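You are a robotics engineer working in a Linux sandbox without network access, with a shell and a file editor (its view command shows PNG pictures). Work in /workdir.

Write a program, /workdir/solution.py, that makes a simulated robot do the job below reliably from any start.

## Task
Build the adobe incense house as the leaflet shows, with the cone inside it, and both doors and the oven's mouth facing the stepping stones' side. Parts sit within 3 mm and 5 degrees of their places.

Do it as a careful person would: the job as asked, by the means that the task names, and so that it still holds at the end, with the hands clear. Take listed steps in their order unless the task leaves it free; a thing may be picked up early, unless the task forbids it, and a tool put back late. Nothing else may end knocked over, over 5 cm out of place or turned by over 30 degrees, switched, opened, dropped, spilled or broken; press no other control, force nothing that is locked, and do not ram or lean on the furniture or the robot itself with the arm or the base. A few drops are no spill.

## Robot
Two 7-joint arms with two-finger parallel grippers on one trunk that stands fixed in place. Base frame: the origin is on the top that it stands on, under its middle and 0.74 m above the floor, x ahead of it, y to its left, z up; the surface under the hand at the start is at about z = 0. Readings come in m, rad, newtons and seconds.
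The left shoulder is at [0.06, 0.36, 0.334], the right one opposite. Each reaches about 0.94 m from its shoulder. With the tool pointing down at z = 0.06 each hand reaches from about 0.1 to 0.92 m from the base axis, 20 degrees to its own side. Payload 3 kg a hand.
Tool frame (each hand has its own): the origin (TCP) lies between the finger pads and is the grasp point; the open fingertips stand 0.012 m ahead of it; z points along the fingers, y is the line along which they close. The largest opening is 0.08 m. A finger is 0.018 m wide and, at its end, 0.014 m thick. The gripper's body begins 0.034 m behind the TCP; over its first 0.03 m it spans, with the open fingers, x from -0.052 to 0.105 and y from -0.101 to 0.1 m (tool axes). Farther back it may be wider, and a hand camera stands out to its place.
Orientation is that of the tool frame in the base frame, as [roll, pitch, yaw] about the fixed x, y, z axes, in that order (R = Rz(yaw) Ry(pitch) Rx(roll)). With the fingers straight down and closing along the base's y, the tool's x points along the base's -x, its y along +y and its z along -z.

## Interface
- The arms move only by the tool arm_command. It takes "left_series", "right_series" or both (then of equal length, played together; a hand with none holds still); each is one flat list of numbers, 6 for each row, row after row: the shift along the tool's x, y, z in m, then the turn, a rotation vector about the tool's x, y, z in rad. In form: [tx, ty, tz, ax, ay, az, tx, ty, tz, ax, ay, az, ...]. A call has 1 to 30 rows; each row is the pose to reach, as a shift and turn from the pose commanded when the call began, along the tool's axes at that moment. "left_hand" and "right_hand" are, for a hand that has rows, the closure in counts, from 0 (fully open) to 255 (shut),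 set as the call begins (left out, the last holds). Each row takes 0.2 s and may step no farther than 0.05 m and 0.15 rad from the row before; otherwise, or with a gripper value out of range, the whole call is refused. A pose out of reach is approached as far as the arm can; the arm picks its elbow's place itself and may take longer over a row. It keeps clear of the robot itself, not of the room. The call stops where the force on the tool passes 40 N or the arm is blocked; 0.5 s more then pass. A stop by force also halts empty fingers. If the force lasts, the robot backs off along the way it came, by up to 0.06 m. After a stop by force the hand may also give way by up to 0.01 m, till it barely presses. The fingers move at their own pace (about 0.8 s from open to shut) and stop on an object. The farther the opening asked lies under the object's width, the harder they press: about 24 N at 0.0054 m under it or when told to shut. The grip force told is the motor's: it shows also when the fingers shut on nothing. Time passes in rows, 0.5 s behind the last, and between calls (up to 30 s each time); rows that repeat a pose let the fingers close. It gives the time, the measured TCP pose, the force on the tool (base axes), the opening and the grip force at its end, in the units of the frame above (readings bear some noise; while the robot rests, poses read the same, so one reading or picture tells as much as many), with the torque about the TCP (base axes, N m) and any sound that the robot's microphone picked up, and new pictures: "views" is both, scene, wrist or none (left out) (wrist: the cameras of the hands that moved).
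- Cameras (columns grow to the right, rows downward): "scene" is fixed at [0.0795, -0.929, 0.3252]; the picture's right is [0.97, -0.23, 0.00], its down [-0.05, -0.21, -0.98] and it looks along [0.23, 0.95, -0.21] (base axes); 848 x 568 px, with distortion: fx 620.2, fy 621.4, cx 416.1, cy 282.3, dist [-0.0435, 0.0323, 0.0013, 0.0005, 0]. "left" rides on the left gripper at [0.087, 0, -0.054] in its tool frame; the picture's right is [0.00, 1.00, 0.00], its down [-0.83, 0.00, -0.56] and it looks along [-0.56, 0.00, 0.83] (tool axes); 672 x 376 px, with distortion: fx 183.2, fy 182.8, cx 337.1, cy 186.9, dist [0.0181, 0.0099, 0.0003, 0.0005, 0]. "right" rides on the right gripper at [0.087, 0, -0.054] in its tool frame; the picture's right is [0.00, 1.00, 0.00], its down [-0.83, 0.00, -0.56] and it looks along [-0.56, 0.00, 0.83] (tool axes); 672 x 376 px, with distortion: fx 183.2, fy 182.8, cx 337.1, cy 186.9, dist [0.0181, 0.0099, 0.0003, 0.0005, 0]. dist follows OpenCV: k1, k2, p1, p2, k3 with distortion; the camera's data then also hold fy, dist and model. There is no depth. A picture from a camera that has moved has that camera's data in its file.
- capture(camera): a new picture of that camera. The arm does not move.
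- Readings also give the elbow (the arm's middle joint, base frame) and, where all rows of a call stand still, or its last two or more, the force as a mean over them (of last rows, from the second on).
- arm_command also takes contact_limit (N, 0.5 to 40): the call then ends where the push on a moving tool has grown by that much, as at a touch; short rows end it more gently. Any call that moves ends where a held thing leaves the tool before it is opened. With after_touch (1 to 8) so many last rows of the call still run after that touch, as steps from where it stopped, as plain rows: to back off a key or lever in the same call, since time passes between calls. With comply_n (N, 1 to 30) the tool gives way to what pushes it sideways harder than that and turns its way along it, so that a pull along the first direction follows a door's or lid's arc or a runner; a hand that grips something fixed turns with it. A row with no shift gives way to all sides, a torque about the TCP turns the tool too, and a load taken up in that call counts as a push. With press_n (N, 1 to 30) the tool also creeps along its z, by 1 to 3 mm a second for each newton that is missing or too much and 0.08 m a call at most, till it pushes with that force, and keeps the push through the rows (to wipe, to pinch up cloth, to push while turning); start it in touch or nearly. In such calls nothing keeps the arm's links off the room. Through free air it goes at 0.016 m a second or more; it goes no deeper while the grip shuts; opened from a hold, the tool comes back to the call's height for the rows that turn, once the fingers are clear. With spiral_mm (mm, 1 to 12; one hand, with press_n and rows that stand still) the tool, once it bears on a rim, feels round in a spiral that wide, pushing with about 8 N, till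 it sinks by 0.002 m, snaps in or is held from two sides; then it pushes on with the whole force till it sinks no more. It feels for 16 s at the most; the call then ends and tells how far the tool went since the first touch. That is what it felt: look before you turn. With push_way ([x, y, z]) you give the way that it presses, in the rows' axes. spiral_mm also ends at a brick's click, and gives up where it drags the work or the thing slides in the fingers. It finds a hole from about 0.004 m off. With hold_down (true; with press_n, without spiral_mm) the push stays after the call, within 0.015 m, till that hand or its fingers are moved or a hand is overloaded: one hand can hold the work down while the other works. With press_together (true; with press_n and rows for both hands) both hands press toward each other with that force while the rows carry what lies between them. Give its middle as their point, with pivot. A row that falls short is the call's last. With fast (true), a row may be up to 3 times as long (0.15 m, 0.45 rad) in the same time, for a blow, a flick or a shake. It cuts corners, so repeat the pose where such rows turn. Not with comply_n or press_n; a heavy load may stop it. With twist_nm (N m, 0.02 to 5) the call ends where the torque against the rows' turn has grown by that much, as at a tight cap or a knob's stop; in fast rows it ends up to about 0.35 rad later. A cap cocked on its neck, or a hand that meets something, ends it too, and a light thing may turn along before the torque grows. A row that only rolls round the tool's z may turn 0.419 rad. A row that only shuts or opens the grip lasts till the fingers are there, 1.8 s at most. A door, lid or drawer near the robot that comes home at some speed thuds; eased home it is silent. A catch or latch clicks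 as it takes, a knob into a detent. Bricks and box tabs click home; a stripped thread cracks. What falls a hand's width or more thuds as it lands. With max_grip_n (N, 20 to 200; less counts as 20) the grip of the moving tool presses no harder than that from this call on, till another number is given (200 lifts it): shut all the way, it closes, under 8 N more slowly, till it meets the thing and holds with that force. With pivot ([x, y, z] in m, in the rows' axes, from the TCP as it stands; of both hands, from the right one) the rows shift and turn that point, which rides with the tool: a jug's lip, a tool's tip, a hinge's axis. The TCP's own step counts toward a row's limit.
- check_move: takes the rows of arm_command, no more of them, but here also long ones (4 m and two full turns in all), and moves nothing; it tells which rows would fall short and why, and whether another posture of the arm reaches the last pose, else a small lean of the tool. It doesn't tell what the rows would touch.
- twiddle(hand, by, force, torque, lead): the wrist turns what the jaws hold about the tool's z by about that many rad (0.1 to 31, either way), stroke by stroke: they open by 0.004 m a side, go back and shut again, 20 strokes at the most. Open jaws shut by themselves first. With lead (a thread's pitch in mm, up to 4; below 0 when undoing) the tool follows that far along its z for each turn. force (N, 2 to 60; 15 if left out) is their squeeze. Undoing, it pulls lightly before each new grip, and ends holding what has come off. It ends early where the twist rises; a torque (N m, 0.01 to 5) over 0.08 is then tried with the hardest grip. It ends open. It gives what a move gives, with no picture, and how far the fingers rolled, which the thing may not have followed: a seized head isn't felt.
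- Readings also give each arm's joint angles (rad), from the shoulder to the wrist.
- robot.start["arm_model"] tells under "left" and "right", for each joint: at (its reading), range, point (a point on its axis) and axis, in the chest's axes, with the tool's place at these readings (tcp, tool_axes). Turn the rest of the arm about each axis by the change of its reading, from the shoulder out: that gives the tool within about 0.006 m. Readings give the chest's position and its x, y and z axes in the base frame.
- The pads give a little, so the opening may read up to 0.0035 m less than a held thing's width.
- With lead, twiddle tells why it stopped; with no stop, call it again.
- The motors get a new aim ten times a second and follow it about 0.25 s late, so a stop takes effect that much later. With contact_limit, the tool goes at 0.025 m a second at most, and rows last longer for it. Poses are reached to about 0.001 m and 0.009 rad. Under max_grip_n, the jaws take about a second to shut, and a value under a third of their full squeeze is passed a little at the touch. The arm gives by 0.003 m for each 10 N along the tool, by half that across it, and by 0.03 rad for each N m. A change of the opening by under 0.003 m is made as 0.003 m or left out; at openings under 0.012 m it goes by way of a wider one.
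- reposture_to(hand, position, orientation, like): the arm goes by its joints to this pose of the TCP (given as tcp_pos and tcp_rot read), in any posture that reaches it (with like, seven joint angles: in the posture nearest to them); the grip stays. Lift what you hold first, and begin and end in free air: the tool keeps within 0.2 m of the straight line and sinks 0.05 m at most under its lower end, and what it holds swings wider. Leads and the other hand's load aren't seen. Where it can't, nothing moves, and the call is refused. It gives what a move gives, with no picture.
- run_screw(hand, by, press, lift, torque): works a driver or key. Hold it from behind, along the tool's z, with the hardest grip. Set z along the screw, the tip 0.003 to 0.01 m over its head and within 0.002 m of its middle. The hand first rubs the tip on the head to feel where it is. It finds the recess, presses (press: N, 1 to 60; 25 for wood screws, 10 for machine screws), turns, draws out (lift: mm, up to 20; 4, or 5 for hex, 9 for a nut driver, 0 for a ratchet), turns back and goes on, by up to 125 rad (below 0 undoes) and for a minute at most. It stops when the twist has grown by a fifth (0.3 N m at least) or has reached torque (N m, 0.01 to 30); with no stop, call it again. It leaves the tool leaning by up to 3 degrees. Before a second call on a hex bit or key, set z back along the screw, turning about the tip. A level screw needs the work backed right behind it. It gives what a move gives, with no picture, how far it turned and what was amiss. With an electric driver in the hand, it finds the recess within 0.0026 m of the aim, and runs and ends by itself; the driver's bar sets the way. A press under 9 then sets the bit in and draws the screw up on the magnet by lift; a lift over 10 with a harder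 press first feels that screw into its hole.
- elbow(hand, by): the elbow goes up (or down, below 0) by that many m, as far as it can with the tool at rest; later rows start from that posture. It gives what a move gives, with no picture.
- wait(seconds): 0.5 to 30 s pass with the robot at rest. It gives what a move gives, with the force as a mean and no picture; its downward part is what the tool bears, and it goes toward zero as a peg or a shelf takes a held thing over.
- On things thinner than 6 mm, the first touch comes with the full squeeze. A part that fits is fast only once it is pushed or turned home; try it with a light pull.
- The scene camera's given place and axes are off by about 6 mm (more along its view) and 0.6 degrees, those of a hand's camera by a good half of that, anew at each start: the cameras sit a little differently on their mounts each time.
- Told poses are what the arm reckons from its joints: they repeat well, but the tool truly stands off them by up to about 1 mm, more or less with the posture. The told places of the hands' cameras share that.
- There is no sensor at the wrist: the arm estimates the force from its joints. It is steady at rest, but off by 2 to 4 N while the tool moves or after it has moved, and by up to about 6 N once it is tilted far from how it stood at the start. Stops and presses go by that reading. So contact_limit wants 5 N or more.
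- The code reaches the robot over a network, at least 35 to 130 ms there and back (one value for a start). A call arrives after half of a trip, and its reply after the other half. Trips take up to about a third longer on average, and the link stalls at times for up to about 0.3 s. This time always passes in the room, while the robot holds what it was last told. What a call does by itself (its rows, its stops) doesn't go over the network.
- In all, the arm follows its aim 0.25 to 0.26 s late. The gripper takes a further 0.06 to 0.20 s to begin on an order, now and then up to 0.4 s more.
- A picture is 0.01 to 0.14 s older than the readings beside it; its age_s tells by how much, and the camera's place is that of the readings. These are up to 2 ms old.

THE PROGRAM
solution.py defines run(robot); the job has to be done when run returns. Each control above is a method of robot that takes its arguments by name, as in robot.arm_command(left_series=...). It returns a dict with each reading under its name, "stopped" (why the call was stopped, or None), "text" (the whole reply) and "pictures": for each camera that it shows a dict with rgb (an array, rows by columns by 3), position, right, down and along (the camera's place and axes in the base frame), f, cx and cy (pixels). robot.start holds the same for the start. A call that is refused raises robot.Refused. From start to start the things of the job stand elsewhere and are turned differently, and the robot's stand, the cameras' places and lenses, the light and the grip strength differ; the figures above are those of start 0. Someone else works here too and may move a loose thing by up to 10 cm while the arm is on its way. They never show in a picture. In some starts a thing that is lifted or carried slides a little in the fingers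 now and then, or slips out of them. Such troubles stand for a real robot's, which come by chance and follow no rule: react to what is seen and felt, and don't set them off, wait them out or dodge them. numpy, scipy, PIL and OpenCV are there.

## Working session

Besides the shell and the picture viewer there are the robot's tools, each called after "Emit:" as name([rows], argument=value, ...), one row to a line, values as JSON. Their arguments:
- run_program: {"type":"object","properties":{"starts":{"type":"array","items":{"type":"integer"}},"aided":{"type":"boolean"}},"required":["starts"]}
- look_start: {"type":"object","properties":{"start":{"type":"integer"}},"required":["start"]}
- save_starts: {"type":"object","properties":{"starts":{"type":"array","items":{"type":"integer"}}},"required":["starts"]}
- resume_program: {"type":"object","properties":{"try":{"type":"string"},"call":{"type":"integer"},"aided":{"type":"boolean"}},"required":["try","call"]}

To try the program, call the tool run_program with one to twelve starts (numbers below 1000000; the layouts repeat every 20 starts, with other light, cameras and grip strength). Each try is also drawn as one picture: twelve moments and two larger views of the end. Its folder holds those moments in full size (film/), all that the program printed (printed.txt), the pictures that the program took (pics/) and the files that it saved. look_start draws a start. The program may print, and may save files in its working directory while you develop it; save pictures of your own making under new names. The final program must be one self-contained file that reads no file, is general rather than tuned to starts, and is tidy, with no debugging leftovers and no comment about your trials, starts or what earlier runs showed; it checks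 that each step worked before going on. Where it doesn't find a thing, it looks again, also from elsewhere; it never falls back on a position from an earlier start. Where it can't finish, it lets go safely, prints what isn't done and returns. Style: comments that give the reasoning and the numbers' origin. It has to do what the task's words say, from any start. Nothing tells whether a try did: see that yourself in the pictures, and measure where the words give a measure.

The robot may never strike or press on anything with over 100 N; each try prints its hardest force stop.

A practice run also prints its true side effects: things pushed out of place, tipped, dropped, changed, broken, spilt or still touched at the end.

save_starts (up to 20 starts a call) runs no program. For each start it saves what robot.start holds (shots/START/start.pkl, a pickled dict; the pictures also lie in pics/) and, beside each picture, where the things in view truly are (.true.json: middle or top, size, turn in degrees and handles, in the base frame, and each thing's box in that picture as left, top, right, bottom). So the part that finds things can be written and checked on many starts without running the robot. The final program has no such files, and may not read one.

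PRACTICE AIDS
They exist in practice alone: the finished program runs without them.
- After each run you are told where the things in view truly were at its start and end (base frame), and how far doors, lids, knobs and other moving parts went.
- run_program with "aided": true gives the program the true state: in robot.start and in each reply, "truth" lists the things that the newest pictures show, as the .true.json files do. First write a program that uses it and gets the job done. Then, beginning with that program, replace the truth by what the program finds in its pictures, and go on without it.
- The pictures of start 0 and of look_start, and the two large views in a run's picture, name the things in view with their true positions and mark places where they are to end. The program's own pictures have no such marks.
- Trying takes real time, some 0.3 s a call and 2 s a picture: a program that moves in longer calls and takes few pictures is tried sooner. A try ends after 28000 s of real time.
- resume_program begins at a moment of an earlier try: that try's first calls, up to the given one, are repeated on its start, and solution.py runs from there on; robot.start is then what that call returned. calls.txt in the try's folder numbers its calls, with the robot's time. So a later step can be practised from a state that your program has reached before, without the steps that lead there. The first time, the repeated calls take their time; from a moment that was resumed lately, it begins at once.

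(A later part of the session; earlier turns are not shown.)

```bash
cd /workdir; sed -n 300,600p src/i_job.py
```

```text
        def target():
            return stance_of(part.at @ grasp.tool, arm.stance[3])

        world, with_heading = self.world, grasp.turning or part.name not in SEEM_ROUND
        arm.grip(grasp.wide)
        arm.go(*way)
        views = [arm.look()]
        world.measure(views, part, with_heading)
        world.check_surroundings(views[0], part)
        views += self.side_views(arm, part)
        world.measure(views, part, with_heading)
        hover, lift = grasp.hover(target()), target() + part.lift * RISE
        if not arm.can_follow([hover, target(), lift, grasp.lifted_clear(lift, part.moved(inverse(grasp.tool)))]):
            raise Trouble(f"the {part.name} is out of the {arm.hand} arm's reach")
        self.along_fingers = grasp.along_fingers
        arm.go(hover)
        if arm.feel(target(), 5 * MM):
            raise Trouble(f"the hand met something on its way down to the {part.name}")
        world.measure(views + [arm.look()], part, with_heading)
        arm.trim(target())
        # Closing centres the part between the pads; the rest of the offset stays.
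        off = (inverse(arm.tool) @ part.at @ grasp.tool)[:3, 3] * (1, 0, 1)
        arm.grip(0)
        print("   grip", part.name, arm.opening, arm.reply[arm.hand + "_grip_force"], arm.reply[arm.hand + "_wrist_force"])  # DEV
        part.in_doubt = True
        # The pads give by up to 3.5 mm.
        if not -4.5 * MM < arm.opening - grasp.width < 2 * MM:
            raise Trouble(f"the fingers closed to {arm.opening / MM:.1f} mm on the {part.name}")
        self.load = load = Load(part, arm, grasp, pose(off) @ inverse(grasp.tool), arm.look(), world.apart_from([part]))
        world.release(part)
        part.views, part.in_doubt = [], False
        self.along_fingers &= not grasp.turning
        arm.go(arm.stance + part.lift * RISE, step=4 * MM)
        arm.go(grasp.lifted_clear(arm.stance, part.moved(load.at)), step=20 * MM)
        self.along_fingers = False

    # ---- Setting a part down

    def carry(self, goals):
        """Bring the load over the easiest of some goals; gives its pose there, or None if none is in reach."""
        load, arm = self.load, self.load.arm
        placing = Placing(goals, Obstacles(self.world.apart_from([load.part])))
        options = list(placing.options(arm, load.part, load.grasp, inverse(load.at)))
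        attempts = Attempts([cost + abs(place[3] - arm.stance[3]) / np.pi for cost, _, place in options], 12)
        for attempt in attempts:
            _, goal, place = options[attempt]
            way = self.find_way(arm, over_place(load.part.moved(load.at), place, self.world), [place])
            if way:
                arm.go(*way)
                return goal
            attempts.shun([arm] * len(options), [option[2] for option in options])
        return None

    def line_up(self, seat=None):
        """Measure how the load lies in the hand, and where its seat is; gives the view and the load's change."""
        load, world = self.load, self.world
        view = load.arm.look()
        change = load.track(view, world.apart_from([load.part]))
        if seat and not load.in_sight:
            raise Trouble(f"the {load.part.name} does not lie in the hand as it should")
        if seat and load.part.at[2, 3] > world.goal(seat)[2, 3] + seat.depth:
            world.measure_house(view)
            world.measure_guides(view, seat)
        elif seat:
            # Lower down, little of the plinth is in view, and the load may be pushing the guides aside.
            record("low", view, world, [])  # DEV
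            world.check_house(view, world.guides(seat))
        return view, change

    def bring_over(self, seat):
        """Carry the load over its seat; gives the turn with which it goes in, or None if it cannot be set in from this hold."""
        for _ in range(3):
            goal = self.carry(self.world.goals(seat))
            if goal is None:
                break
            turn = inverse(self.world.goal(seat)) @ goal
            if np.allclose(self.line_up(seat)[1], np.eye(4)):
                return turn
        return None

    def seat_load(self, seat, turn):
        """Lower the load into its seat, and where it catches on the rim, raise it and try a little aside."""
        load, arm, world = self.load, self.load.arm, self.world

        def over_seat(height):
            aside = apply(flat_pose(0, 0, arm.stance[3]), (*nudge, 0)) * MM + world.plinth.at[:3, 1] * give_way
            return load.stance_for(pose(aside + (0, 0, height)) @ world.goal(seat) @ turn)

        # A short wall goes down between the long ones, which topple if they are pushed 2 mm at the foot.
        # Higher up they only lean, so it stops twice to see that, and gives way.
        between_walls = seat.kind == "short wall"
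        stops, nudges = ([30 * MM, 10 * MM], NUDGES[1:6]) if between_walls else ([], NUDGES[1:])
        nudge, give_way, upright, caught = NUDGES[0], 0.0, None, False
        height = seat.depth + 4 * MM
        arm.go(raised(over_seat(height), arm.stance[2]))
        if arm.feel(over_seat(height), 5 * MM):
            raise Trouble(f"the {seat.name} met something above its place")
        while nudges or not caught:
            view, change = self.line_up(seat)
            if caught:
                # The rim has tipped up the side that caught on it, if the part has swivelled at all.
                side = np.sign(change[0, 2]) * (abs(change[0, 2]) > 1.5 * DEG)
                nudge = nudges.pop(np.argmin([rank - 4 * side * along for rank, (along, _) in enumerate(nudges)]))
            if between_walls:
                spread = world.wall_spread(view)
                upright = spread if upright is None else upright
                lean = spread - upright
                print("     lean", lean * 1000)  # DEV
                # Two walls that seem to lean the same way show only the camera's error.
                pushed = min(lean.max(), lean.sum())
                if pushed > 1 * MM:
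                    give_way += (1, -1)[lean.argmax()] * (pushed * (height + 2 * MM) / (60 * MM) + 0.4 * MM)
                    give_way = np.clip(give_way, -1.5 * MM, 1.5 * MM)
            arm.trim(over_seat(height))
            aim = next((stop for stop in stops if stop < height - 5 * MM), -1.5 * MM)
            arm.feel(over_seat(aim), 2.5 * MM if aim > 0 else 1 * MM)
            left = arm.stance[2] - over_seat(0)[2]
            print(f"   lowered {seat.name}: {left / MM:.1f} mm left", nudge, f"{give_way / MM:.1f}")  # DEV
            # The shallowest rim is 6 mm high; after a slide in the fingers the part's height may be 3 mm off.
            if left < 3.8 * MM:
                return
            caught = left > aim + 3 * MM
            height = left + 3 * MM if caught else aim
            if caught:
                arm.go(over_seat(height), step=2 * MM)
        raise Trouble(f"the {seat.name} does not go in")

    def let_go(self, at, base, lift):
        """Open the fingers, which lets the part settle to the pose `at`, and rise."""
        load, arm, part = self.load, self.load.arm, self.load.part
        part.at, part.level, part.base, part.lift = at, at[2, 3], base, lift
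        arm.grip(load.grasp.loose)
        self.load = None
        arm.go(raised(arm.stance, arm.stance[2] + 40 * MM, load.grasp.turning), step=5 * MM)

    def set_aside(self):
        """Set the load on open table, to be taken anew."""
        load, arm, part, world = self.load, self.load.arm, self.load.part, self.world
        goal = self.carry(world.free_spots(part))
        if goal is None:
            raise Trouble(f"there is no free spot for the {part.name}")
        view = self.line_up()[0]
        world.check_surroundings(view, part)
        if not world.is_bare([view], part, apply(goal, part.shape.centre)):
            raise Trouble(f"something is on the spot meant for the {part.name}")
        arm.feel(load.stance_for(lifted(goal, 12 * MM)), 5 * MM)
        self.line_up()
        # A part that has slid in the fingers unseen touches down early.
        arm.feel(load.stance_for(lifted(goal, -3 * MM)), 1 * MM)
        if arm.stance[2] - load.stance_for(goal)[2] > (12 * MM if load.in_sight else part.shape.radius):
            raise Trouble(f"the {part.name} met something above the table")
        held = arm.tool @ load.at
        if load.grasp.turning or not load.in_sight or tilt_of(held) > 5 * DEG:
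            self.let_go(held, None, FREE_LIFT)
            part.in_doubt = True
        else:
            self.let_go(flat_pose(*held[:2, 3], yaw_of(held)), None, FREE_LIFT)
            part.heading_known &= part.name != "oven"
            part.views = [arm.look()]
            world.measure(part.views, part, part.name not in SEEM_ROUND)
        self.go_home(arm)
        if part.in_doubt:
            self.find_strays()

    def check_seat(self, view, seat, part):
        """Take the part as seated if the view shows it so; otherwise it stays loose, to be set in anew."""
        world = self.world
        world.measure_house(view, [part])
        # A part that went all the way down lies within its seat's play, which is large only along a beam.
        shifts = np.array([2 if part.name == "beam" else 0.7, 0.7, 0.3]) * MM
        turns = np.array([1, 1, 0 if part.name in SEEM_ROUND else 2]) * DEG
        fit([view], [freedom := Freedom([part], part.at @ pose(part.shape.centre), shifts, turns)], world.apart_from([part]))
        record("seated", view, world, [freedom])  # DEV
        print(f"   seated {seat.name}: {world.misfit(seat, part):.2f}", show(inverse(world.plinth.at @ seat.at) @ part.at))  # DEV
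        if freedom.support < 0.5:
            part.in_doubt = True
            raise Trouble(f"the {seat.name} is not seen in its place")
        # The first tries leave a margin for the measurement's error.
        if world.misfit(seat, part) < (0.75 if self.refits[seat] < 2 else 1):
            world.seated[seat.name] = part
        else:
            self.refits[seat] += 1
            print(f"The {seat.name} sits too far off its place; setting it in anew.")

    # ---- The leaflet's steps

    def advance(self, seat):
        """Take a part and set it in the seat, or else aside."""
        turn = self.bring_over(seat) if not self.load and self.fetch(seat) else None
        if turn is None:
            return self.set_aside()
        load, arm, part = self.load, self.load.arm, self.load.part
        self.seat_load(seat, turn)
        held = arm.tool @ load.at
        self.let_go(flat_pose(*held[:2, 3], yaw_of(held), self.world.goal(seat)[2, 3]), self.world.plinth, seat.depth + 5 * MM)
        self.check_seat(arm.look(), seat, part)
        self.go_home(arm)

    def withdraw(self, arm):
        """Back out of wherever the hand is. An empty one goes on home."""
        load = self.load_of(arm)
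        if load and arm.opening < load.grasp.width - 4.5 * MM:
            print(f"The {load.part.name} has slipped out of the fingers.")
            load.part.at = arm.tool @ load.at
            self.world.lose(load.part)
            self.load = load = None
        if not arm.at_home:
            if not load and arm.reply[arm.hand + "_grip_force"] > 5:
                arm.grip(min(arm.opening + 8 * MM, FULL_OPENING))
            if arm.stance[2] < 0.17:
                low = arm.stance + FREE_LIFT * RISE
                arm.go(low, raised(low, max(0.11, low[2] + 0.02), self.along_fingers), step=8 * MM)
            self.along_fingers = False
            if not load:
                self.go_home(arm)

    def recover(self, first_try):
        """Back out, put the load down and look over everything anew; tells whether all is found.

        Where it is unsure what lies about, the load waits in the hand."""
        for arm in self.arms:
            self.withdraw(arm)
        if self.load and first_try and not self.world.plinth.in_doubt:
            self.set_aside()
        if self.load:
            self.go_home(self.load.arm)
            self.load.part.at = self.load.arm.tool @ self.load.at
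        return self.survey()

    def build(self):
        self.park_at_start()
        self.first_survey()
        patience, troubles = dict.fromkeys(SEATS, 24), int(not self.world.all_found())
        while self.world.open_seats() and patience[self.world.open_seats()[0]] > 0:
            seat = self.world.open_seats()[0]
            patience[seat] -= 1
            print("==", seat.name, max(arm.reply["time_s"] for arm in self.arms))  # DEV
            try:
                if not troubles:
                    self.advance(seat)
                elif not self.recover(troubles == 1):
                    patience[seat] -= 6
                troubles = 0
            except Trouble as trouble:
                print(f"Looking again: {trouble}.")
                patience[seat] -= 1
                troubles += 1
                for arm in self.arms:
                    arm.setbacks += [] if arm.at_home else [arm.stance]

    def leave(self):
        """Put down what is still held, and take the hands away."""
        for _ in range(4):
            try:
                for arm in self.arms:
                    self.withdraw(arm)
                if self.load:
                    self.set_aside()
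                return
            except Trouble as trouble:
                print(f"While clearing away: {trouble}.")


def run(robot):
    builder = Builder(robot)
    try:
        builder.build()
    except Trouble as trouble:
        print(f"Giving up: {trouble}.")
    builder.leave()
    missing = [seat.name for seat in builder.world.open_seats()]
    print("Not done: " + ", ".join(missing) + "." if missing else "The house is built.")
```

```bash
cd /workdir; cat src/d_view.py
```

```text
# ----------------------------------------------------------------------------
# Pictures, and fitting shapes to their edges
# ----------------------------------------------------------------------------

TONE_AXES = np.array([[1, 0, -1], [-0.5, 1, -0.5], [1 / 3, 1 / 3, 1 / 3]], np.float32)
# The range of warmth, greenness and brightness that each material shows, in light and shade.
COLOURS = {
    "table": ((-0.15, 0.06), (-0.05, 0.05), (-0.9, 0.5)),
    "shaded table": ((-0.2, 0.2), (-0.06, 0.06), (-1.2, 0.5)),
    "cream": ((0.055, 0.26), (-0.04, 0.06), (-0.8, 2.0)),
    "sand": ((0.24, 0.57), (0.012, 0.12), (-0.7, 1.2)),
    "adobe": ((0.54, 1.15), (0.005, 0.13), (-1.3, 0.5)),
    "tile": ((0.72, 1.45), (-0.17, -0.022), (-1.5, 0.3)),
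    "timber": ((0.32, 1.0), (-0.06, 0.055), (-1.6, -0.2)),
    "char": ((0.1, 0.85), (-0.18, 0.03), (-3.5, -0.62)),
    "soot": ((-0.5, 1.0), (-0.4, 0.3), (-4.0, -1.0)),
    "bore": ((-0.1, 0.2), (-0.08, 0.1), (-3.5, -0.22)),
    "blue": ((-2.2, -0.4), (-0.25, 0.13), (-2.2, 0.4)),
    "teal": ((-2.0, -0.05), (0.14, 0.9), (-1.8, 0.3)),
    "green": ((-0.1, 0.55), (0.18, 1.2), (-1.8, 0.3)),
}


def membership(colour, tones):
    """How well tones fit a material: 1 well inside its ranges, a half on their borders."""
    share = 1.0
    for axis, (bounds, softness) in enumerate(zip(COLOURS[colour], (0.025, 0.025, 0.15))):
        for bound, sign in zip(bounds, (1, -1)):
            share = share * np.clip(0.5 + sign * (tones[..., axis] - bound) / (softness + 0.15 * abs(bound)), 0, 1)
    return share


def tool_pose(reply, hand):
    return pose(reply[hand + "_tcp_pos"], Rotation.from_euler("xyz", reply[hand + "_tcp_rot"]).as_rotvec())


class Mount:
    """Where a hand camera sits on its tool: as told at the start, and a correction to that.

    Camera poses are reckoned from the tool's reading, so that what is seen and what is
    commanded share one and the same error of the arm."""

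    def __init__(self, start, hand):
        picture = start["pictures"][hand]
        axes = np.c_[picture["right"], picture["down"], picture["along"]]
        self.told = inverse(tool_pose(start, hand)) @ pose(picture["position"], Rotation.from_matrix(axes).as_rotvec())
        self.error = np.eye(4)


class View:
    def __init__(self, reply, hand, mount):
        picture = reply["pictures"][hand]
        self.hand, self.mount = hand, mount
        self.rgb = picture["rgb"]
        self.focal = np.array([picture["f"], picture.get("fy", picture["f"])])
        self.middle = np.array([picture["cx"], picture["cy"]])
        self.distortion = np.array(picture.get("dist", np.zeros(5)), float)
        self.tool = tool_pose(reply, hand)
        self.opening = reply[hand + "_grip_width"]
        self.tones = self.measure_tones()

    def measure_tones(self):
        """Warmth, greenness and brightness of each pixel, as logarithms against the table's grey.

        This takes out the camera's colour cast and exposure. The table is the coolest
        large surface in the room."""
        smooth = cv2.GaussianBlur(self.rgb.astype(np.float32), (0, 0), 0.8)
        pixels = np.mgrid[4:smooth.shape[1]:8, 4:smooth.shape[0]:8].reshape(2, -1).T
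        rays = self.rays(pixels)
        spots = self.eye + rays * (self.eye[2] / np.maximum(-rays[:, 2:], 1e-3))
        chosen = (spots[:, 0] > -0.1) & (spots[:, 0] < 0.7) & (np.abs(spots[:, 1]) < 0.6)
        chosen &= cast(BODY + hand_things(self.tool, self.opening), self.eye, rays)[1] < 0
        colours = smooth[pixels[:, 1], pixels[:, 0]][chosen if chosen.sum() > 50 else slice(None)] + 1
        warmth = np.log(colours[:, 0] / colours[:, 2])
        grey = np.median(colours[warmth > -0.5] if (warmth > -0.5).any() else colours, axis=0)
        centre = np.percentile(np.maximum(warmth, -0.3), 12)
        for _ in range(3):
            near = np.abs(warmth - centre) < 0.035
            if near.any():
                centre, grey = np.median(warmth[near]), np.median(colours[near], axis=0)
        self.grey = grey
        return np.log(smooth / grey + 0.05).astype(np.float32) @ TONE_AXES.T

    @property
    def camera(self):
        return self.tool @ self.mount.told @ self.mount.error

    @property
    def eye(self):
        return self.camera[:3, 3]

    def project(self, points):
        """Pixels of base-frame points; far outside the picture for those behind the camera."""
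        local = apply(inverse(self.camera), points)
        flat = np.clip(local[..., :2] / np.maximum(local[..., 2:], 1e-4), -4, 4)
        flat[local[..., 2] < 0.005] = 4
        x, y = flat[..., 0], flat[..., 1]
        k1, k2, p1, p2, k3 = self.distortion
        r2 = np.minimum(x * x + y * y, 5.0)
        radial = 1 + r2 * (k1 + r2 * (k2 + r2 * k3))
        bent = np.stack([x * radial + 2 * p1 * x * y + p2 * (r2 + 2 * x * x),
                         y * radial + p1 * (r2 + 2 * y * y) + 2 * p2 * x * y], -1)
        return bent * self.focal + self.middle

    def rays(self, pixels):
        flat = (np.asarray(pixels, float).reshape(-1, 1, 2) - self.middle) / self.focal
        flat = cv2.undistortPoints(flat, np.eye(3), self.distortion).reshape(-1, 2)
        return unit(np.c_[flat, np.ones(len(flat))]) @ self.camera[:3, :3].T

    def inside(self, pixels, margin=0):
        size = np.array(self.rgb.shape[1::-1])
        return ((pixels >= margin) & (pixels <= size - 1 - margin)).all(-1)


def sample(image, pixels):
    """Bilinear values of an image at an array of pixels, zero outside it."""
    flat = pixels.reshape(-1, 2).astype(np.float32)
    count = len(flat)
    flat = np.resize(flat, (count // 1024 + 1, 1024, 2))
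    values = cv2.remap(image, flat, None, cv2.INTER_LINEAR).reshape(-1, *image.shape[2:])
    return values[:count].reshape(pixels.shape[:-1] + image.shape[2:])


def visible_outline(view, thing, others, spacing=3.0):
    """Points about `spacing` pixels apart on those edges of a thing that the view shows.

    Gives the points, a direction along the edge and one away from the material (all in the
    thing's frame) and the material's colour."""
    eye = apply(inverse(thing.at), view.eye)
    pixel = 1 / view.focal[0]
    found = []
    for number, item in enumerate(thing.shape.pieces + thing.shape.marks):
        start, end, outward = item.outline(eye)
        if not len(start):
            continue
        middle = (start + end) / 2 - eye
        length = np.linalg.norm(np.cross(end - start, unit(middle)), axis=1) / np.linalg.norm(middle, axis=1)
        total = np.r_[0, np.cumsum(length / pixel)]
        stations = np.arange(spacing / 2, total[-1], spacing)
        edge = np.searchsorted(total, stations) - 1
        share = (stations - total[edge]) / (total[edge + 1] - total[edge])
        found.append((start[edge] + share[:, None] * (end - start)[edge], unit(end - start)[edge], outward[edge],
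                      np.full(len(edge), item.colour, object), np.full(len(edge), isinstance(item, Mark)),
                      np.full(len(edge), number)))
    if not found:
        return [np.zeros((0, 3))] * 3 + [np.zeros(0, object), np.zeros(0, bool), np.zeros(0, int)]
    found = [np.concatenate(column) for column in zip(*found)]
    found = [column[view.inside(view.project(apply(thing.at, found[0])), 4)] for column in found]
    points, _, outward, _, is_mark, _ = found
    distance = np.linalg.norm(points - eye, axis=1)
    scene = [thing] + others + BODY + hand_things(view.tool, view.opening)
    keep = np.ones(len(points), bool)
    for offset in (-2.0, 1.0, 3.0):
        rays = unit(apply(thing.at, points + outward * (offset * pixel * distance)[:, None]) - view.eye)
        depth, index, _ = cast(scene, view.eye, rays)
        if offset < 0:
            keep &= (index == 0) & (~is_mark | (depth > distance - 5 * MM))
        else:
            # Beside an outline there has to be background, not more of the same thing.
            keep &= np.where(index == 0, is_mark | (depth > distance + 15 * MM), depth > distance - 2 * MM)
    return [column[keep] for column in found]


# Brightness, and two colour differences that count 2.5 times as much: shadows change
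# brightness alone, the edge of a part nearly always changes colour too.
EDGE_AXES = np.array([[1 / 3, 1 / 3, 1 / 3], [1.25, -1.25, 0], [0.625, 0.625, -1.25]], np.float32)


def measure_edges(view, thing, outline, reach):
    """Look across each outline point, `reach` pixels either way, for the likeliest edge."""
    points, along, outward, colours, is_mark, _ = outline
    pixels = view.project(apply(thing.at, points))
    tangent = unit(view.project(apply(thing.at, points + along * 1e-4)) - pixels)
    normal = tangent[:, ::-1] * (1, -1)
    normal *= np.sign((normal * (view.project(apply(thing.at, points + outward * 1e-4)) - pixels)).sum(1))[:, None]
    steps = np.arange(-reach - 3, reach + 3.1, 0.5)
    line = pixels[:, None] + normal[:, None] * steps[:, None]
    image = view.rgb.astype(np.float32)
    profile = sum(sample(image, line + tangent[:, None] * side) for side in (-1, 0, 1)) / 3
    change = (profile[:, 4:] - profile[:, :-4]) @ EDGE_AXES.T
    steps, line = steps[2:-2], line[:, 2:-2]
    slope = np.linalg.norm(change, axis=2)
    strength = slope / (ndimage.uniform_filter1d(profile.mean(2), 9, axis=1)[:, 2:-2] + 30)
    score = np.minimum(strength, 0.25) * np.exp(-0.5 * (steps / reach) ** 2)
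    score *= view.inside(line, 2) & (strength > 0.04) & (np.abs(steps) <= reach)
    score *= (slope >= np.roll(slope, 1, 1)) & (slope > np.roll(slope, -1, 1))
    score[is_mark] *= change[is_mark, :, 0] + 0.3 * change[is_mark, :, 1] < 0
    for colour in set(colours) & set(COLOURS):
        own = colours == colour
        score[own] *= 0.25 + membership(colour, sample(view.tones, line[own] - 2 * normal[own, None]))
    score[colours == "pad"] *= change[colours == "pad", :, 0] > 12
    best = np.clip(score.argmax(1), 1, len(steps) - 2)
    rows = np.arange(len(best))
    before, peak, after = (slope[rows, best + k] for k in (-1, 0, 1))
    offset = steps[best] + 0.25 * (after - before) / np.maximum(2 * peak - before - after, 1e-6)
    weight = np.minimum(strength[rows, best] / 0.15, 1) * (score[rows, best] > 0)
    return normal, pixels + normal * np.where(weight > 0, offset, 0)[:, None], weight


class Freedom:
    """Things that may move together, about the axes of a frame, by about the given spreads."""

    def __init__(self, things, frame, shifts, turns):
        self.things, self.frame = list(things), frame.copy()
        self.spread = np.r_[shifts, turns].astype(float) + 1e-7
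        self.total = np.zeros(6)

    def move(self, step):
        change = self.frame @ pose(step[:3], step[3:]) @ inverse(self.frame)
        self.frame = change @ self.frame
        for thing in self.things:
            thing.at = change @ thing.at
        self.total += step


def pad_outline(view):
    """Points on the four clean edges of each dark finger pad, in the tool frame."""
    tip, heel, far_heel = PAD_CORNERS * MM + (0, view.opening / 2, 0)
    inward = np.array([0, -6 * MM, 0])
    edges = [(tip + inward, tip, (0, 0, 1)), (tip, heel, (0, 1, 0)),
             (heel, far_heel, (0, 1, 0)), (far_heel, far_heel + inward, (0, 0, -1))]
    columns = [], [], []
    for (start, end, outward), side in itertools.product(np.array(edges), (1, -1)):
        for share in np.linspace(0.2, 0.8, 8):
            for column, value in zip(columns, (start + share * (end - start), unit(end - start), outward)):
                column.append(value * (1, side, 1))
    count = len(columns[0])
    return [np.array(column) for column in columns] + [np.full(count, "pad", object), np.zeros(count, bool), np.zeros(count, int)]


def fit(views, freedoms, others=(), reaches=(8, 4, 2.5, 2), mount_spread=None):
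    """Move the things till their outlines lie on the pictures' edges (robust Gauss-Newton).

    With mount_spread the camera's mount is solved for too, tied to the tool by the finger pads.
    Each freedom is left with `seen` (outline points in view), `support` (the share of them
    that lie on an edge) and `sigma` (how well each of its axes is fixed)."""
    things = [thing for freedom in freedoms for thing in freedom.things]
    calibrating = mount_spread is not None
    spread = np.concatenate([f.spread for f in freedoms] + [mount_spread] * calibrating)
    total = np.concatenate([f.total for f in freedoms] + [np.zeros(6)] * calibrating)
    for reach in reaches:
        batches = []
        for view in views:
            outlines = [(number, thing, visible_outline(view, thing, [t for t in things + list(others) if t is not thing]))
                        for number, freedom in enumerate(freedoms) for thing in freedom.things]
            if calibrating:
                outlines.append((None, Thing("pads", None, view.tool), pad_outline(view)))
            batches += [(view, number, thing, outline[0], *measure_edges(view, thing, outline, reach))
                        for number, thing, outline in outlines if len(outline[0])]
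        for softness in (1.0, 0.5, 0.3, 0.3):
            normal_matrix, pull = np.diag(spread ** -2.0), -total / spread ** 2
            tally = np.zeros((len(freedoms), 2))
            for view, number, thing, points, normal, target, weight in batches:
                world, camera = apply(thing.at, points), view.camera
                miss = ((target - view.project(world)) * normal).sum(1)
                local = apply(inverse(camera), world)
                scaled = normal * view.focal / local[:, 2:]
                gradient = np.c_[scaled, -(scaled * local[:, :2]).sum(1) / local[:, 2]]
                rows = np.zeros((len(points), len(spread) // 6, 6))
                if number is not None:
                    frame = freedoms[number].frame
                    own = gradient @ camera[:3, :3].T @ frame[:3, :3]
                    rows[:, number] = np.c_[own, np.cross(apply(inverse(frame), world), own)]
                    tally[number] += len(points), ((weight > 0) & (np.abs(miss) < 1.3)).sum()
                if calibrating:
                    rows[:, -1] = -np.c_[gradient, np.cross(local, gradient)]
                rows = rows.reshape(len(points), -1)
                # Neighbouring points err together, so each counts as good to one pixel only.
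                trust = weight / (1 + (miss / max(reach * softness, 0.6)) ** 2) ** 2
                # Blur and glare make a whole outline look up to 0.6 pixels fatter or thinner, which
                # must not be taken for a change of distance.
                lever, inertia = rows.T @ trust, trust.sum() + 0.6 ** -2
                normal_matrix += (rows.T * trust) @ rows - np.outer(lever, lever) / inertia
                pull += rows.T @ (trust * miss) - lever * (trust @ miss) / inertia
            step = np.linalg.solve(normal_matrix, pull)
            total += step
            for freedom, own_step in zip(freedoms, step.reshape(-1, 6)):
                freedom.move(own_step)
            if calibrating:
                views[0].mount.error = views[0].mount.error @ pose(step[-6:-3], step[-3:])
    sigmas = np.sqrt(np.diag(np.linalg.inv(normal_matrix))).reshape(-1, 6)
    for freedom, (seen, matched), sigma in zip(freedoms, tally, sigmas):
        freedom.seen, freedom.support, freedom.sigma = seen, matched / max(seen, 1), sigma
```

```bash
cd /workdir; cat src/f_arm.py; cat dev/t55.py; cat dev/rl.py; cat dev/hook.py
```

```text
# ----------------------------------------------------------------------------
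# The arms
# ----------------------------------------------------------------------------

class Trouble(Exception):
    """A step did not go as planned; the message tells what was seen or felt."""


FINGERS_DOWN = np.diag([-1.0, 1.0, -1.0, 1.0])
FULL_OPENING = 0.08
RISE = np.array([0, 0, 1.0, 0, 0, 0])


def stance(x, y, z, heading=0.0, pitch=0.0, roll=0.0):
    """A pose of the tool. With no pitch or roll the fingers point straight down.

    The heading is the way the hand's camera looks, and counts whole turns of the wrist.
    Pitch swings the fingers that way, roll swings them along their closing line."""
    return np.array([x, y, z, heading, pitch, roll], float)


def tool_at(at):
    return pose(at[:3], Rotation.from_euler("ZYX", at[3:] * (1, -1, 1)).as_rotvec()) @ FINGERS_DOWN


def stance_of(tool, near):
    """The stance of a tool pose, with the heading that lies nearest to `near`."""
    axes = tool @ FINGERS_DOWN
    heading = near + wrap(np.arctan2(axes[1, 0], axes[0, 0]) - near)
    return stance(*tool[:3, 3], heading, np.arcsin(np.clip(axes[2, 0], -1, 1)), np.arctan2(axes[2, 1], axes[2, 2]))


def fingers_of(at):
    """The way that the fingers point."""
    (sin_h, sin_p, sin_r), (cos_h, cos_p, cos_r) = np.sin(at[3:]), np.cos(at[3:])
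    return np.array([sin_p * cos_r * cos_h - sin_r * sin_h, sin_p * cos_r * sin_h + sin_r * cos_h, -cos_p * cos_r])


def raised(at, height, along_fingers=False):
    """The stance brought up to a height: straight up, or back along the fingers."""
    way = fingers_of(at) if along_fingers else Z
    return at + max(height - at[2], 0) * stance(*way / way[2])


def likeness(stances, other):
    """1 for the same stance, falling to nothing over the distance in which an arm's reach can differ."""
    return np.exp(-(((stances - other) / (0.04, 0.04, 0.04, 0.45, 0.25, 0.25)) ** 2).sum(-1))


def steps_along(start, waypoints, step, turn, holds=0):
    """Stances along straight legs, no more than `step` and `turn` apart, repeated at corners and at the end."""
    found = []
    for end, following in zip(waypoints, list(waypoints[1:]) + [waypoints[-1]]):
        change = end - start
        count = int(max(np.linalg.norm(change[:3]) / step, np.linalg.norm(change[3:]) / turn)) + 1
        found += [start + change * number / count for number in range(1, count + 1)]
        if unit(change[:3]) @ unit((following - end)[:3]) < 0.8:
            found += [end] * holds
        start = end
    return found


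class Arm:
    """Every move is reckoned from the measured pose, which takes out the arm's steady error."""

    def __init__(self, robot, hand):
        self.robot, self.hand, self.side = robot, hand, SIDE[hand]
        self.reply = robot.start
        self.mount = Mount(robot.start, hand)
        # Out of the other arm's way, 80 mm above the leaflets, and turned to the middle of the headings in use.
        self.home = stance(0.44, 0.72 * self.side, 0.36, -70 * DEG * self.side)
        self.setbacks = []  # Stances at which something has gone wrong.

    @property
    def tool(self):
        return tool_pose(self.reply, self.hand)

    @property
    def opening(self):
        return self.reply[self.hand + "_grip_width"]

    @property
    def stance(self):
        return self.stance_for(self.tool)

    @property
    def at_home(self):
        return np.linalg.norm(self.stance[:3] - self.home[:3]) < 0.02

    def easiest_heading(self, point):
        """By the arm's model the wrist turns 164 degrees either way from here."""
        x, y = point[:2] - SHOULDER[self.hand]
        return np.arctan2(y, x) - self.side * 45 * DEG

    def stance_for(self, tool):
        return stance_of(tool, self.easiest_heading(tool[:2, 3] - 0.207 * tool[:2, 2]))

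    def strain(self, at):
        """A rough cost of how near a stance lies to the ends of the joints' ranges; infinite beyond them."""
        # By the arm's model the last joint lies 0.207 m behind the fingers and 0.088 m beside the wrist,
        # which can be 0.21 to 0.72 m from the shoulder; a swivelled elbow gains a little more.
        fingers = fingers_of(at)
        slant = np.arccos(-fingers[2])
        joint = at[:3] - 0.207 * fingers
        twist = abs(at[3] - self.easiest_heading(joint))
        joint -= (*SHOULDER[self.hand], 0.334)
        outward = joint * (1, 1, 0)
        reach = np.linalg.norm(joint - 0.088 * unit(outward - fingers * (fingers @ outward)))
        if not 0.15 < reach < 0.7 or twist > 170 * DEG or slant > 62 * DEG:
            return np.inf
        return (max(0.28 - reach, 0) / 0.02 + max(reach - 0.55, 0) / 0.05 + max(twist - 125 * DEG, 0) / (12 * DEG)
                + twist / (360 * DEG) + slant / (12 * DEG) + sum(2.5 * likeness(at, other) for other in self.setbacks))

    def series(self, stances):
        rows, turn = [], np.zeros(3)
        for at in stances:
            change = inverse(self.tool) @ tool_at(at)
            short = Rotation.from_matrix(change[:3, :3]).as_rotvec()
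            # Past half a turn the rotation vector has to grow on, or the wrist would go round the other way.
            turn = min((short, short - 2 * np.pi * unit(short)), key=lambda option: np.linalg.norm(option - turn))
            rows += [*change[:3, 3], *turn]
        return {self.hand + "_series": [float(value) for value in rows]}

    def can_follow(self, waypoints):
        for step in (0.1, 0.15, 0.2, 0.3):
            rows = steps_along(self.stance, waypoints, step, 4 * step)
            if len(rows) <= 30:
                break
        try:
            reply = self.robot.check_move(**self.series(rows))
        except self.robot.Refused as refusal:
            print(f"The {self.hand} arm's way cannot be checked: {refusal}")
            return False
        if self.hand + " hand would fall short" in reply: show_check(self.hand, rows, reply)  # DEV
        return self.hand + " hand would fall short" not in reply

    def play(self, rows, **options):
        """Run through the rows; gives the reason if the arm stopped on the way."""
        for first in range(0, len(rows), 24):
            part = rows[first:first + 24]
            self.reply = self.robot.arm_command(**self.series(part), **options)
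            if self.reply["stopped"]:
                return self.reply["stopped"]
            miss = stance_of(self.tool, part[-1][3]) - part[-1]
            if np.linalg.norm(miss[:3]) > 7 * MM or np.linalg.norm(miss[3:]) > 0.035:
                print("short", show(part[-1]), show(self.stance), self.reply["text"][-330:])  # DEV
                self.setbacks.append(rows[-1])
                raise Trouble(f"the {self.hand} arm fell short of its aim")
        return None

    def go(self, *waypoints, step=0.04):
        """Through free air. The arm runs a row late, so corners are held for two more rows."""
        stopped = self.play(steps_along(self.stance, waypoints, step, 0.11, 2))
        if stopped:
            raise Trouble(f"the {self.hand} arm stopped: {stopped}")

    def trim(self, at):
        """Close in on a stance. The joints stick and slip, so half a millimetre is the best to hope for."""
        for _ in range(3):
            miss = self.stance - at
            if np.linalg.norm(miss[:2]) < 0.5 * MM and abs(miss[2]) < 0.7 * MM and np.linalg.norm(miss[3:]) < 0.4 * DEG:
                break
            self.go(at)
        print("     trim", show(self.stance - at))  # DEV

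    def feel(self, at, step):
        """Move with care, `step` to a row; tells whether the hand met something on the way."""
        # 7 N is just above the error of the arm's force reading.
        stopped = self.play(steps_along(self.stance, [at], step, 0.05, 1), contact_limit=7)
        print("     feel", show(self.stance - at), bool(stopped), self.reply[self.hand + "_wrist_force"], self.opening)  # DEV
        return bool(stopped)

    def grip(self, opening):
        closure = int(round(255 * (1 - opening / FULL_OPENING)))
        self.reply = self.robot.arm_command(**{self.hand + "_series": [0.0] * 6, self.hand + "_hand": closure})

    def look(self):
        self.reply = self.robot.wait(seconds=0.5)
        return View({**self.reply, "pictures": self.robot.capture(camera=self.hand)["pictures"]}, self.hand, self.mount)

    def settle_home(self):
        """Go to the home pose by the joints, which also puts a wandering elbow back in its place.

        The shoulder is wound so that the elbow is upright once the arm has swung in to the work."""
        angles = Rotation.from_matrix(tool_at(self.home)[:3, :3]).as_euler("xyz")
        try:
            self.reply = self.robot.reposture_to(hand=self.hand, position=self.home[:3].tolist(), orientation=angles.tolist(),
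                                                 like=[0.48, -0.25, -1.16, 2.1, -0.25, 1.16, -1.79])
        except self.robot.Refused as refusal:
            print(f"The {self.hand} arm keeps its posture: {refusal}")
        print("     posture", self.hand, self.reply[self.hand + "_joint angles"])  # DEV
# replay the tracker on recorded runs
exec(open('/workdir/dev/rl.py').read())
import re,builtins
NAME={'holder':'incense holder','cone':'incense cone','beam':'roof beam','roof':'flat roof','room':'upper room','chimney':'chimney pot','oven':'dome oven','cactus':'clay cactus'}
def print(*a): pass
n_ok=0
for f in sorted(sum((glob.glob(f'/workdir/runs/{g}') for g in sys.argv[1:]),[])):
    run=f.split('/')[-1]; r=Rec(run); L=open(f+'/log.txt').read().split('\n'); load=None
    C=pickle.load(open(f+'/calls.pkl','rb')); caps=[c[3] for c in C if c[0]=='capture']
    def truth(n,kind,tool):
        T=caps[n].get('truth',[]); T=T if isinstance(T,list) else T['things']; m=[t for t in T if t['name']==NAME.get(kind,kind)]
        if not m: return None
        t=min(m,key=lambda t:np.linalg.norm(np.array(t['centre'])-tool[:3,3])); return apply(inverse(tool),t['centre'])
    for l in L:
        if m:=re.match(r' *measure (.*) #(\d+)',l): kind,mv=m.group(1),int(m.group(2))
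        if m:=re.match(r' *grip (.*?) (0\.\d+)',l): width=float(m.group(2))+0.0012
        if l.strip().startswith('held'):
            k=[k for k,x in enumerate(r.R) if x[1]==mv][-1]; T=r.things(k); v=r.view(mv+1)
            part=min((t for t in T if t.name==kind),key=lambda t:np.linalg.norm(t.centre-v.tool[:3,3])); O=[t for t in T if t is not part]
            at=inverse(v.tool)@part.at; c=apply(at,part.shape.centre)
            if abs(c[1])<0.002: at=pose((0,-c[1],0))@at
            g=type('G',(),{'width':width})
            try: load=Load(part,None,g,at,v,O); t0=truth(mv+1,kind,v.tool); c0=apply(at,part.shape.centre); at0=at
            except Trouble: load=None
        if (m:=re.match(r' *track #(\d+) (\S+) (\S+)',l)) and load:
            n=int(m.group(1)); v=r.view(n); t1=truth(n,kind,v.tool)
            dt=(t1-t0)*1000 if t1 is not None and t0 is not None else np.zeros(3)
            if float(m.group(3))>0.9 and np.allclose(load.at,at0) and np.linalg.norm(dt)<2.2: n_ok+=1; continue
            ch=load.track(v,O); dc=(apply(load.at,part.shape.centre)-c0)*1000
            if not np.allclose(ch,np.eye(4)) or np.linalg.norm(dt-dc)>2.2 or not load.in_sight:
                builtins.print(run[:3]+run[9:],kind,n,f'{load.first_support:.2f}',m.group(3),'true',dt.round(0),'got',dc.round(1),'sw',round(Rotation.from_matrix((load.at@inverse(at0))[:3,:3]).as_rotvec()[1]/DEG),'x',round(c0[0]*1000),'BAD' if np.linalg.norm(dt-dc)>2.5 else '','' if load.in_sight else 'LOST',flush=True)
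builtins.print(n_ok)
exec(open('/workdir/dev/dl.py').read())
exec(open('/workdir/dev/hook.py').read().split('def record')[0])
class Rec:
    def __init__(s,d):
        s.VIEWS,s.R,M=pickle.load(open(glob.glob(f'/workdir/runs/{d}*/rec.pkl')[0],'rb')); s.M={}
        for h,(a,b) in M.items():
            m=Mount.__new__(Mount); m.told,m.error=a,b; s.M[h]=m
    def view(s,n):
        h,r=s.VIEWS[n]; r=dict(r); p=dict(r['pictures'][h]); p['rgb']=cv2.imdecode(p['rgb'],1); r['pictures']={h:p}
        v=View(r,h,s.M[h]); v.reply=r; v.number=n; return v
    def things(s,k): return [make(n,at.copy()) for n,at,b in s.R[k][2]]
    def find(s,tag): return [k for k,r in enumerate(s.R) if tag in r[0]]
    def pic(s,k,scale=2,crop=None,only=None):
        T=s.things(k); names=only or sum(s.R[k][3],[])
        return draw(s.view(s.R[k][1]),[t for t in T if t.name in names],[t for t in T if t.name not in names],scale,crop)


# ---------------- development only
import os, pickle, time, traceback, builtins, re
np.set_printoptions(precision=1, suppress=True, linewidth=200, floatmode="fixed", sign=" ")
RECORDS = []
def show(a):
    a = np.asarray(a)
    v = np.r_[a[:3, 3] * 1000, Rotation.from_matrix(a[:3, :3]).as_rotvec() / DEG] if a.ndim == 2 else np.r_[a[:3] * 1000, a[3:] / DEG]
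    return "[" + " ".join(f"{x:.1f}" for x in v) + "]"
def show_check(hand, rows, reply):
    t = reply[hand + " hand would fall short"]; m = re.search(r"\(row (\d+): ([^;]*); ([^;]*)", t)
    print("   check:", hand, f"{m.group(1)}/{len(rows)}", show(rows[int(m.group(1)) - 1]), m.group(2), m.group(3)) if m else print("   check:", t)
def record(tag, view, world, freedoms):
    print("    ", tag, f"#{view.number}" if view is not None else "", *[f"| {f.things[0].name} {f.seen:.0f} {f.support:.2f} {show(f.total)}" for f in freedoms])
    if view is not None:
        RECORDS.append((tag, view.number, [(i.name, i.at.copy(), None if i.base is None else i.base.name) for i in world.items if i.found], [[i.name for i in f.things] for f in freedoms]))
LOG = []
def print(*a):
    LOG.append(" ".join(str(x) for x in a))
VIEWS = []
_view_init = View.__init__
def _init(self, reply, hand, mount):
    _view_init(self, reply, hand, mount)
    self.number = len(VIEWS)
    r = dict(reply); p = dict(r["pictures"][hand]); p["rgb"] = cv2.imencode(".png", p["rgb"])[1]; r["pictures"] = {hand: p}
    VIEWS.append((hand, r))
View.__init__ = _init
_Builder_init = Builder.__init__
def _binit(self, robot):
    _Builder_init(self, robot); globals()["B"] = self
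Builder.__init__ = _binit
CALLS = []
class Spy:
    def __init__(self, robot): self._r = robot
    def __getattr__(self, name):
        f = getattr(self._r, name)
        if name in ("start", "Refused"): return f
        def g(**k):
            r = f(**k); CALLS.append((name, len(LOG), k, {a: b for a, b in r.items() if a != "pictures"}))
            if r.get("stopped") or any("sound" in a or "heard" in a for a in r): print("      call", len(CALLS), name, r.get("stopped"), [(a, r[a]) for a in r if "sound" in a or "heard" in a])
            return r
        return g
_run = run
def run(robot):
    t0 = time.time()
    try:
        _run(Spy(robot))
    except Exception:
        print("CRASH " + traceback.format_exc())
    finally:
        pickle.dump((VIEWS, RECORDS, {a.hand: (a.mount.told, a.mount.error) for a in B.arms}), open("rec.pkl", "wb"))
        pickle.dump(CALLS, open("calls.pkl", "wb"))
        open("log.txt", "w").write("\n".join(LOG) + "\n")
        builtins.print("real", round(time.time() - t0), "cpu", round(time.process_time()), "seated", len(B.world.seated), "troubles", [l[15:] for l in LOG if l.startswith("Looking again")][:6], [l[:80] for l in LOG if l.startswith(("Not done", "CRASH"))])
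```

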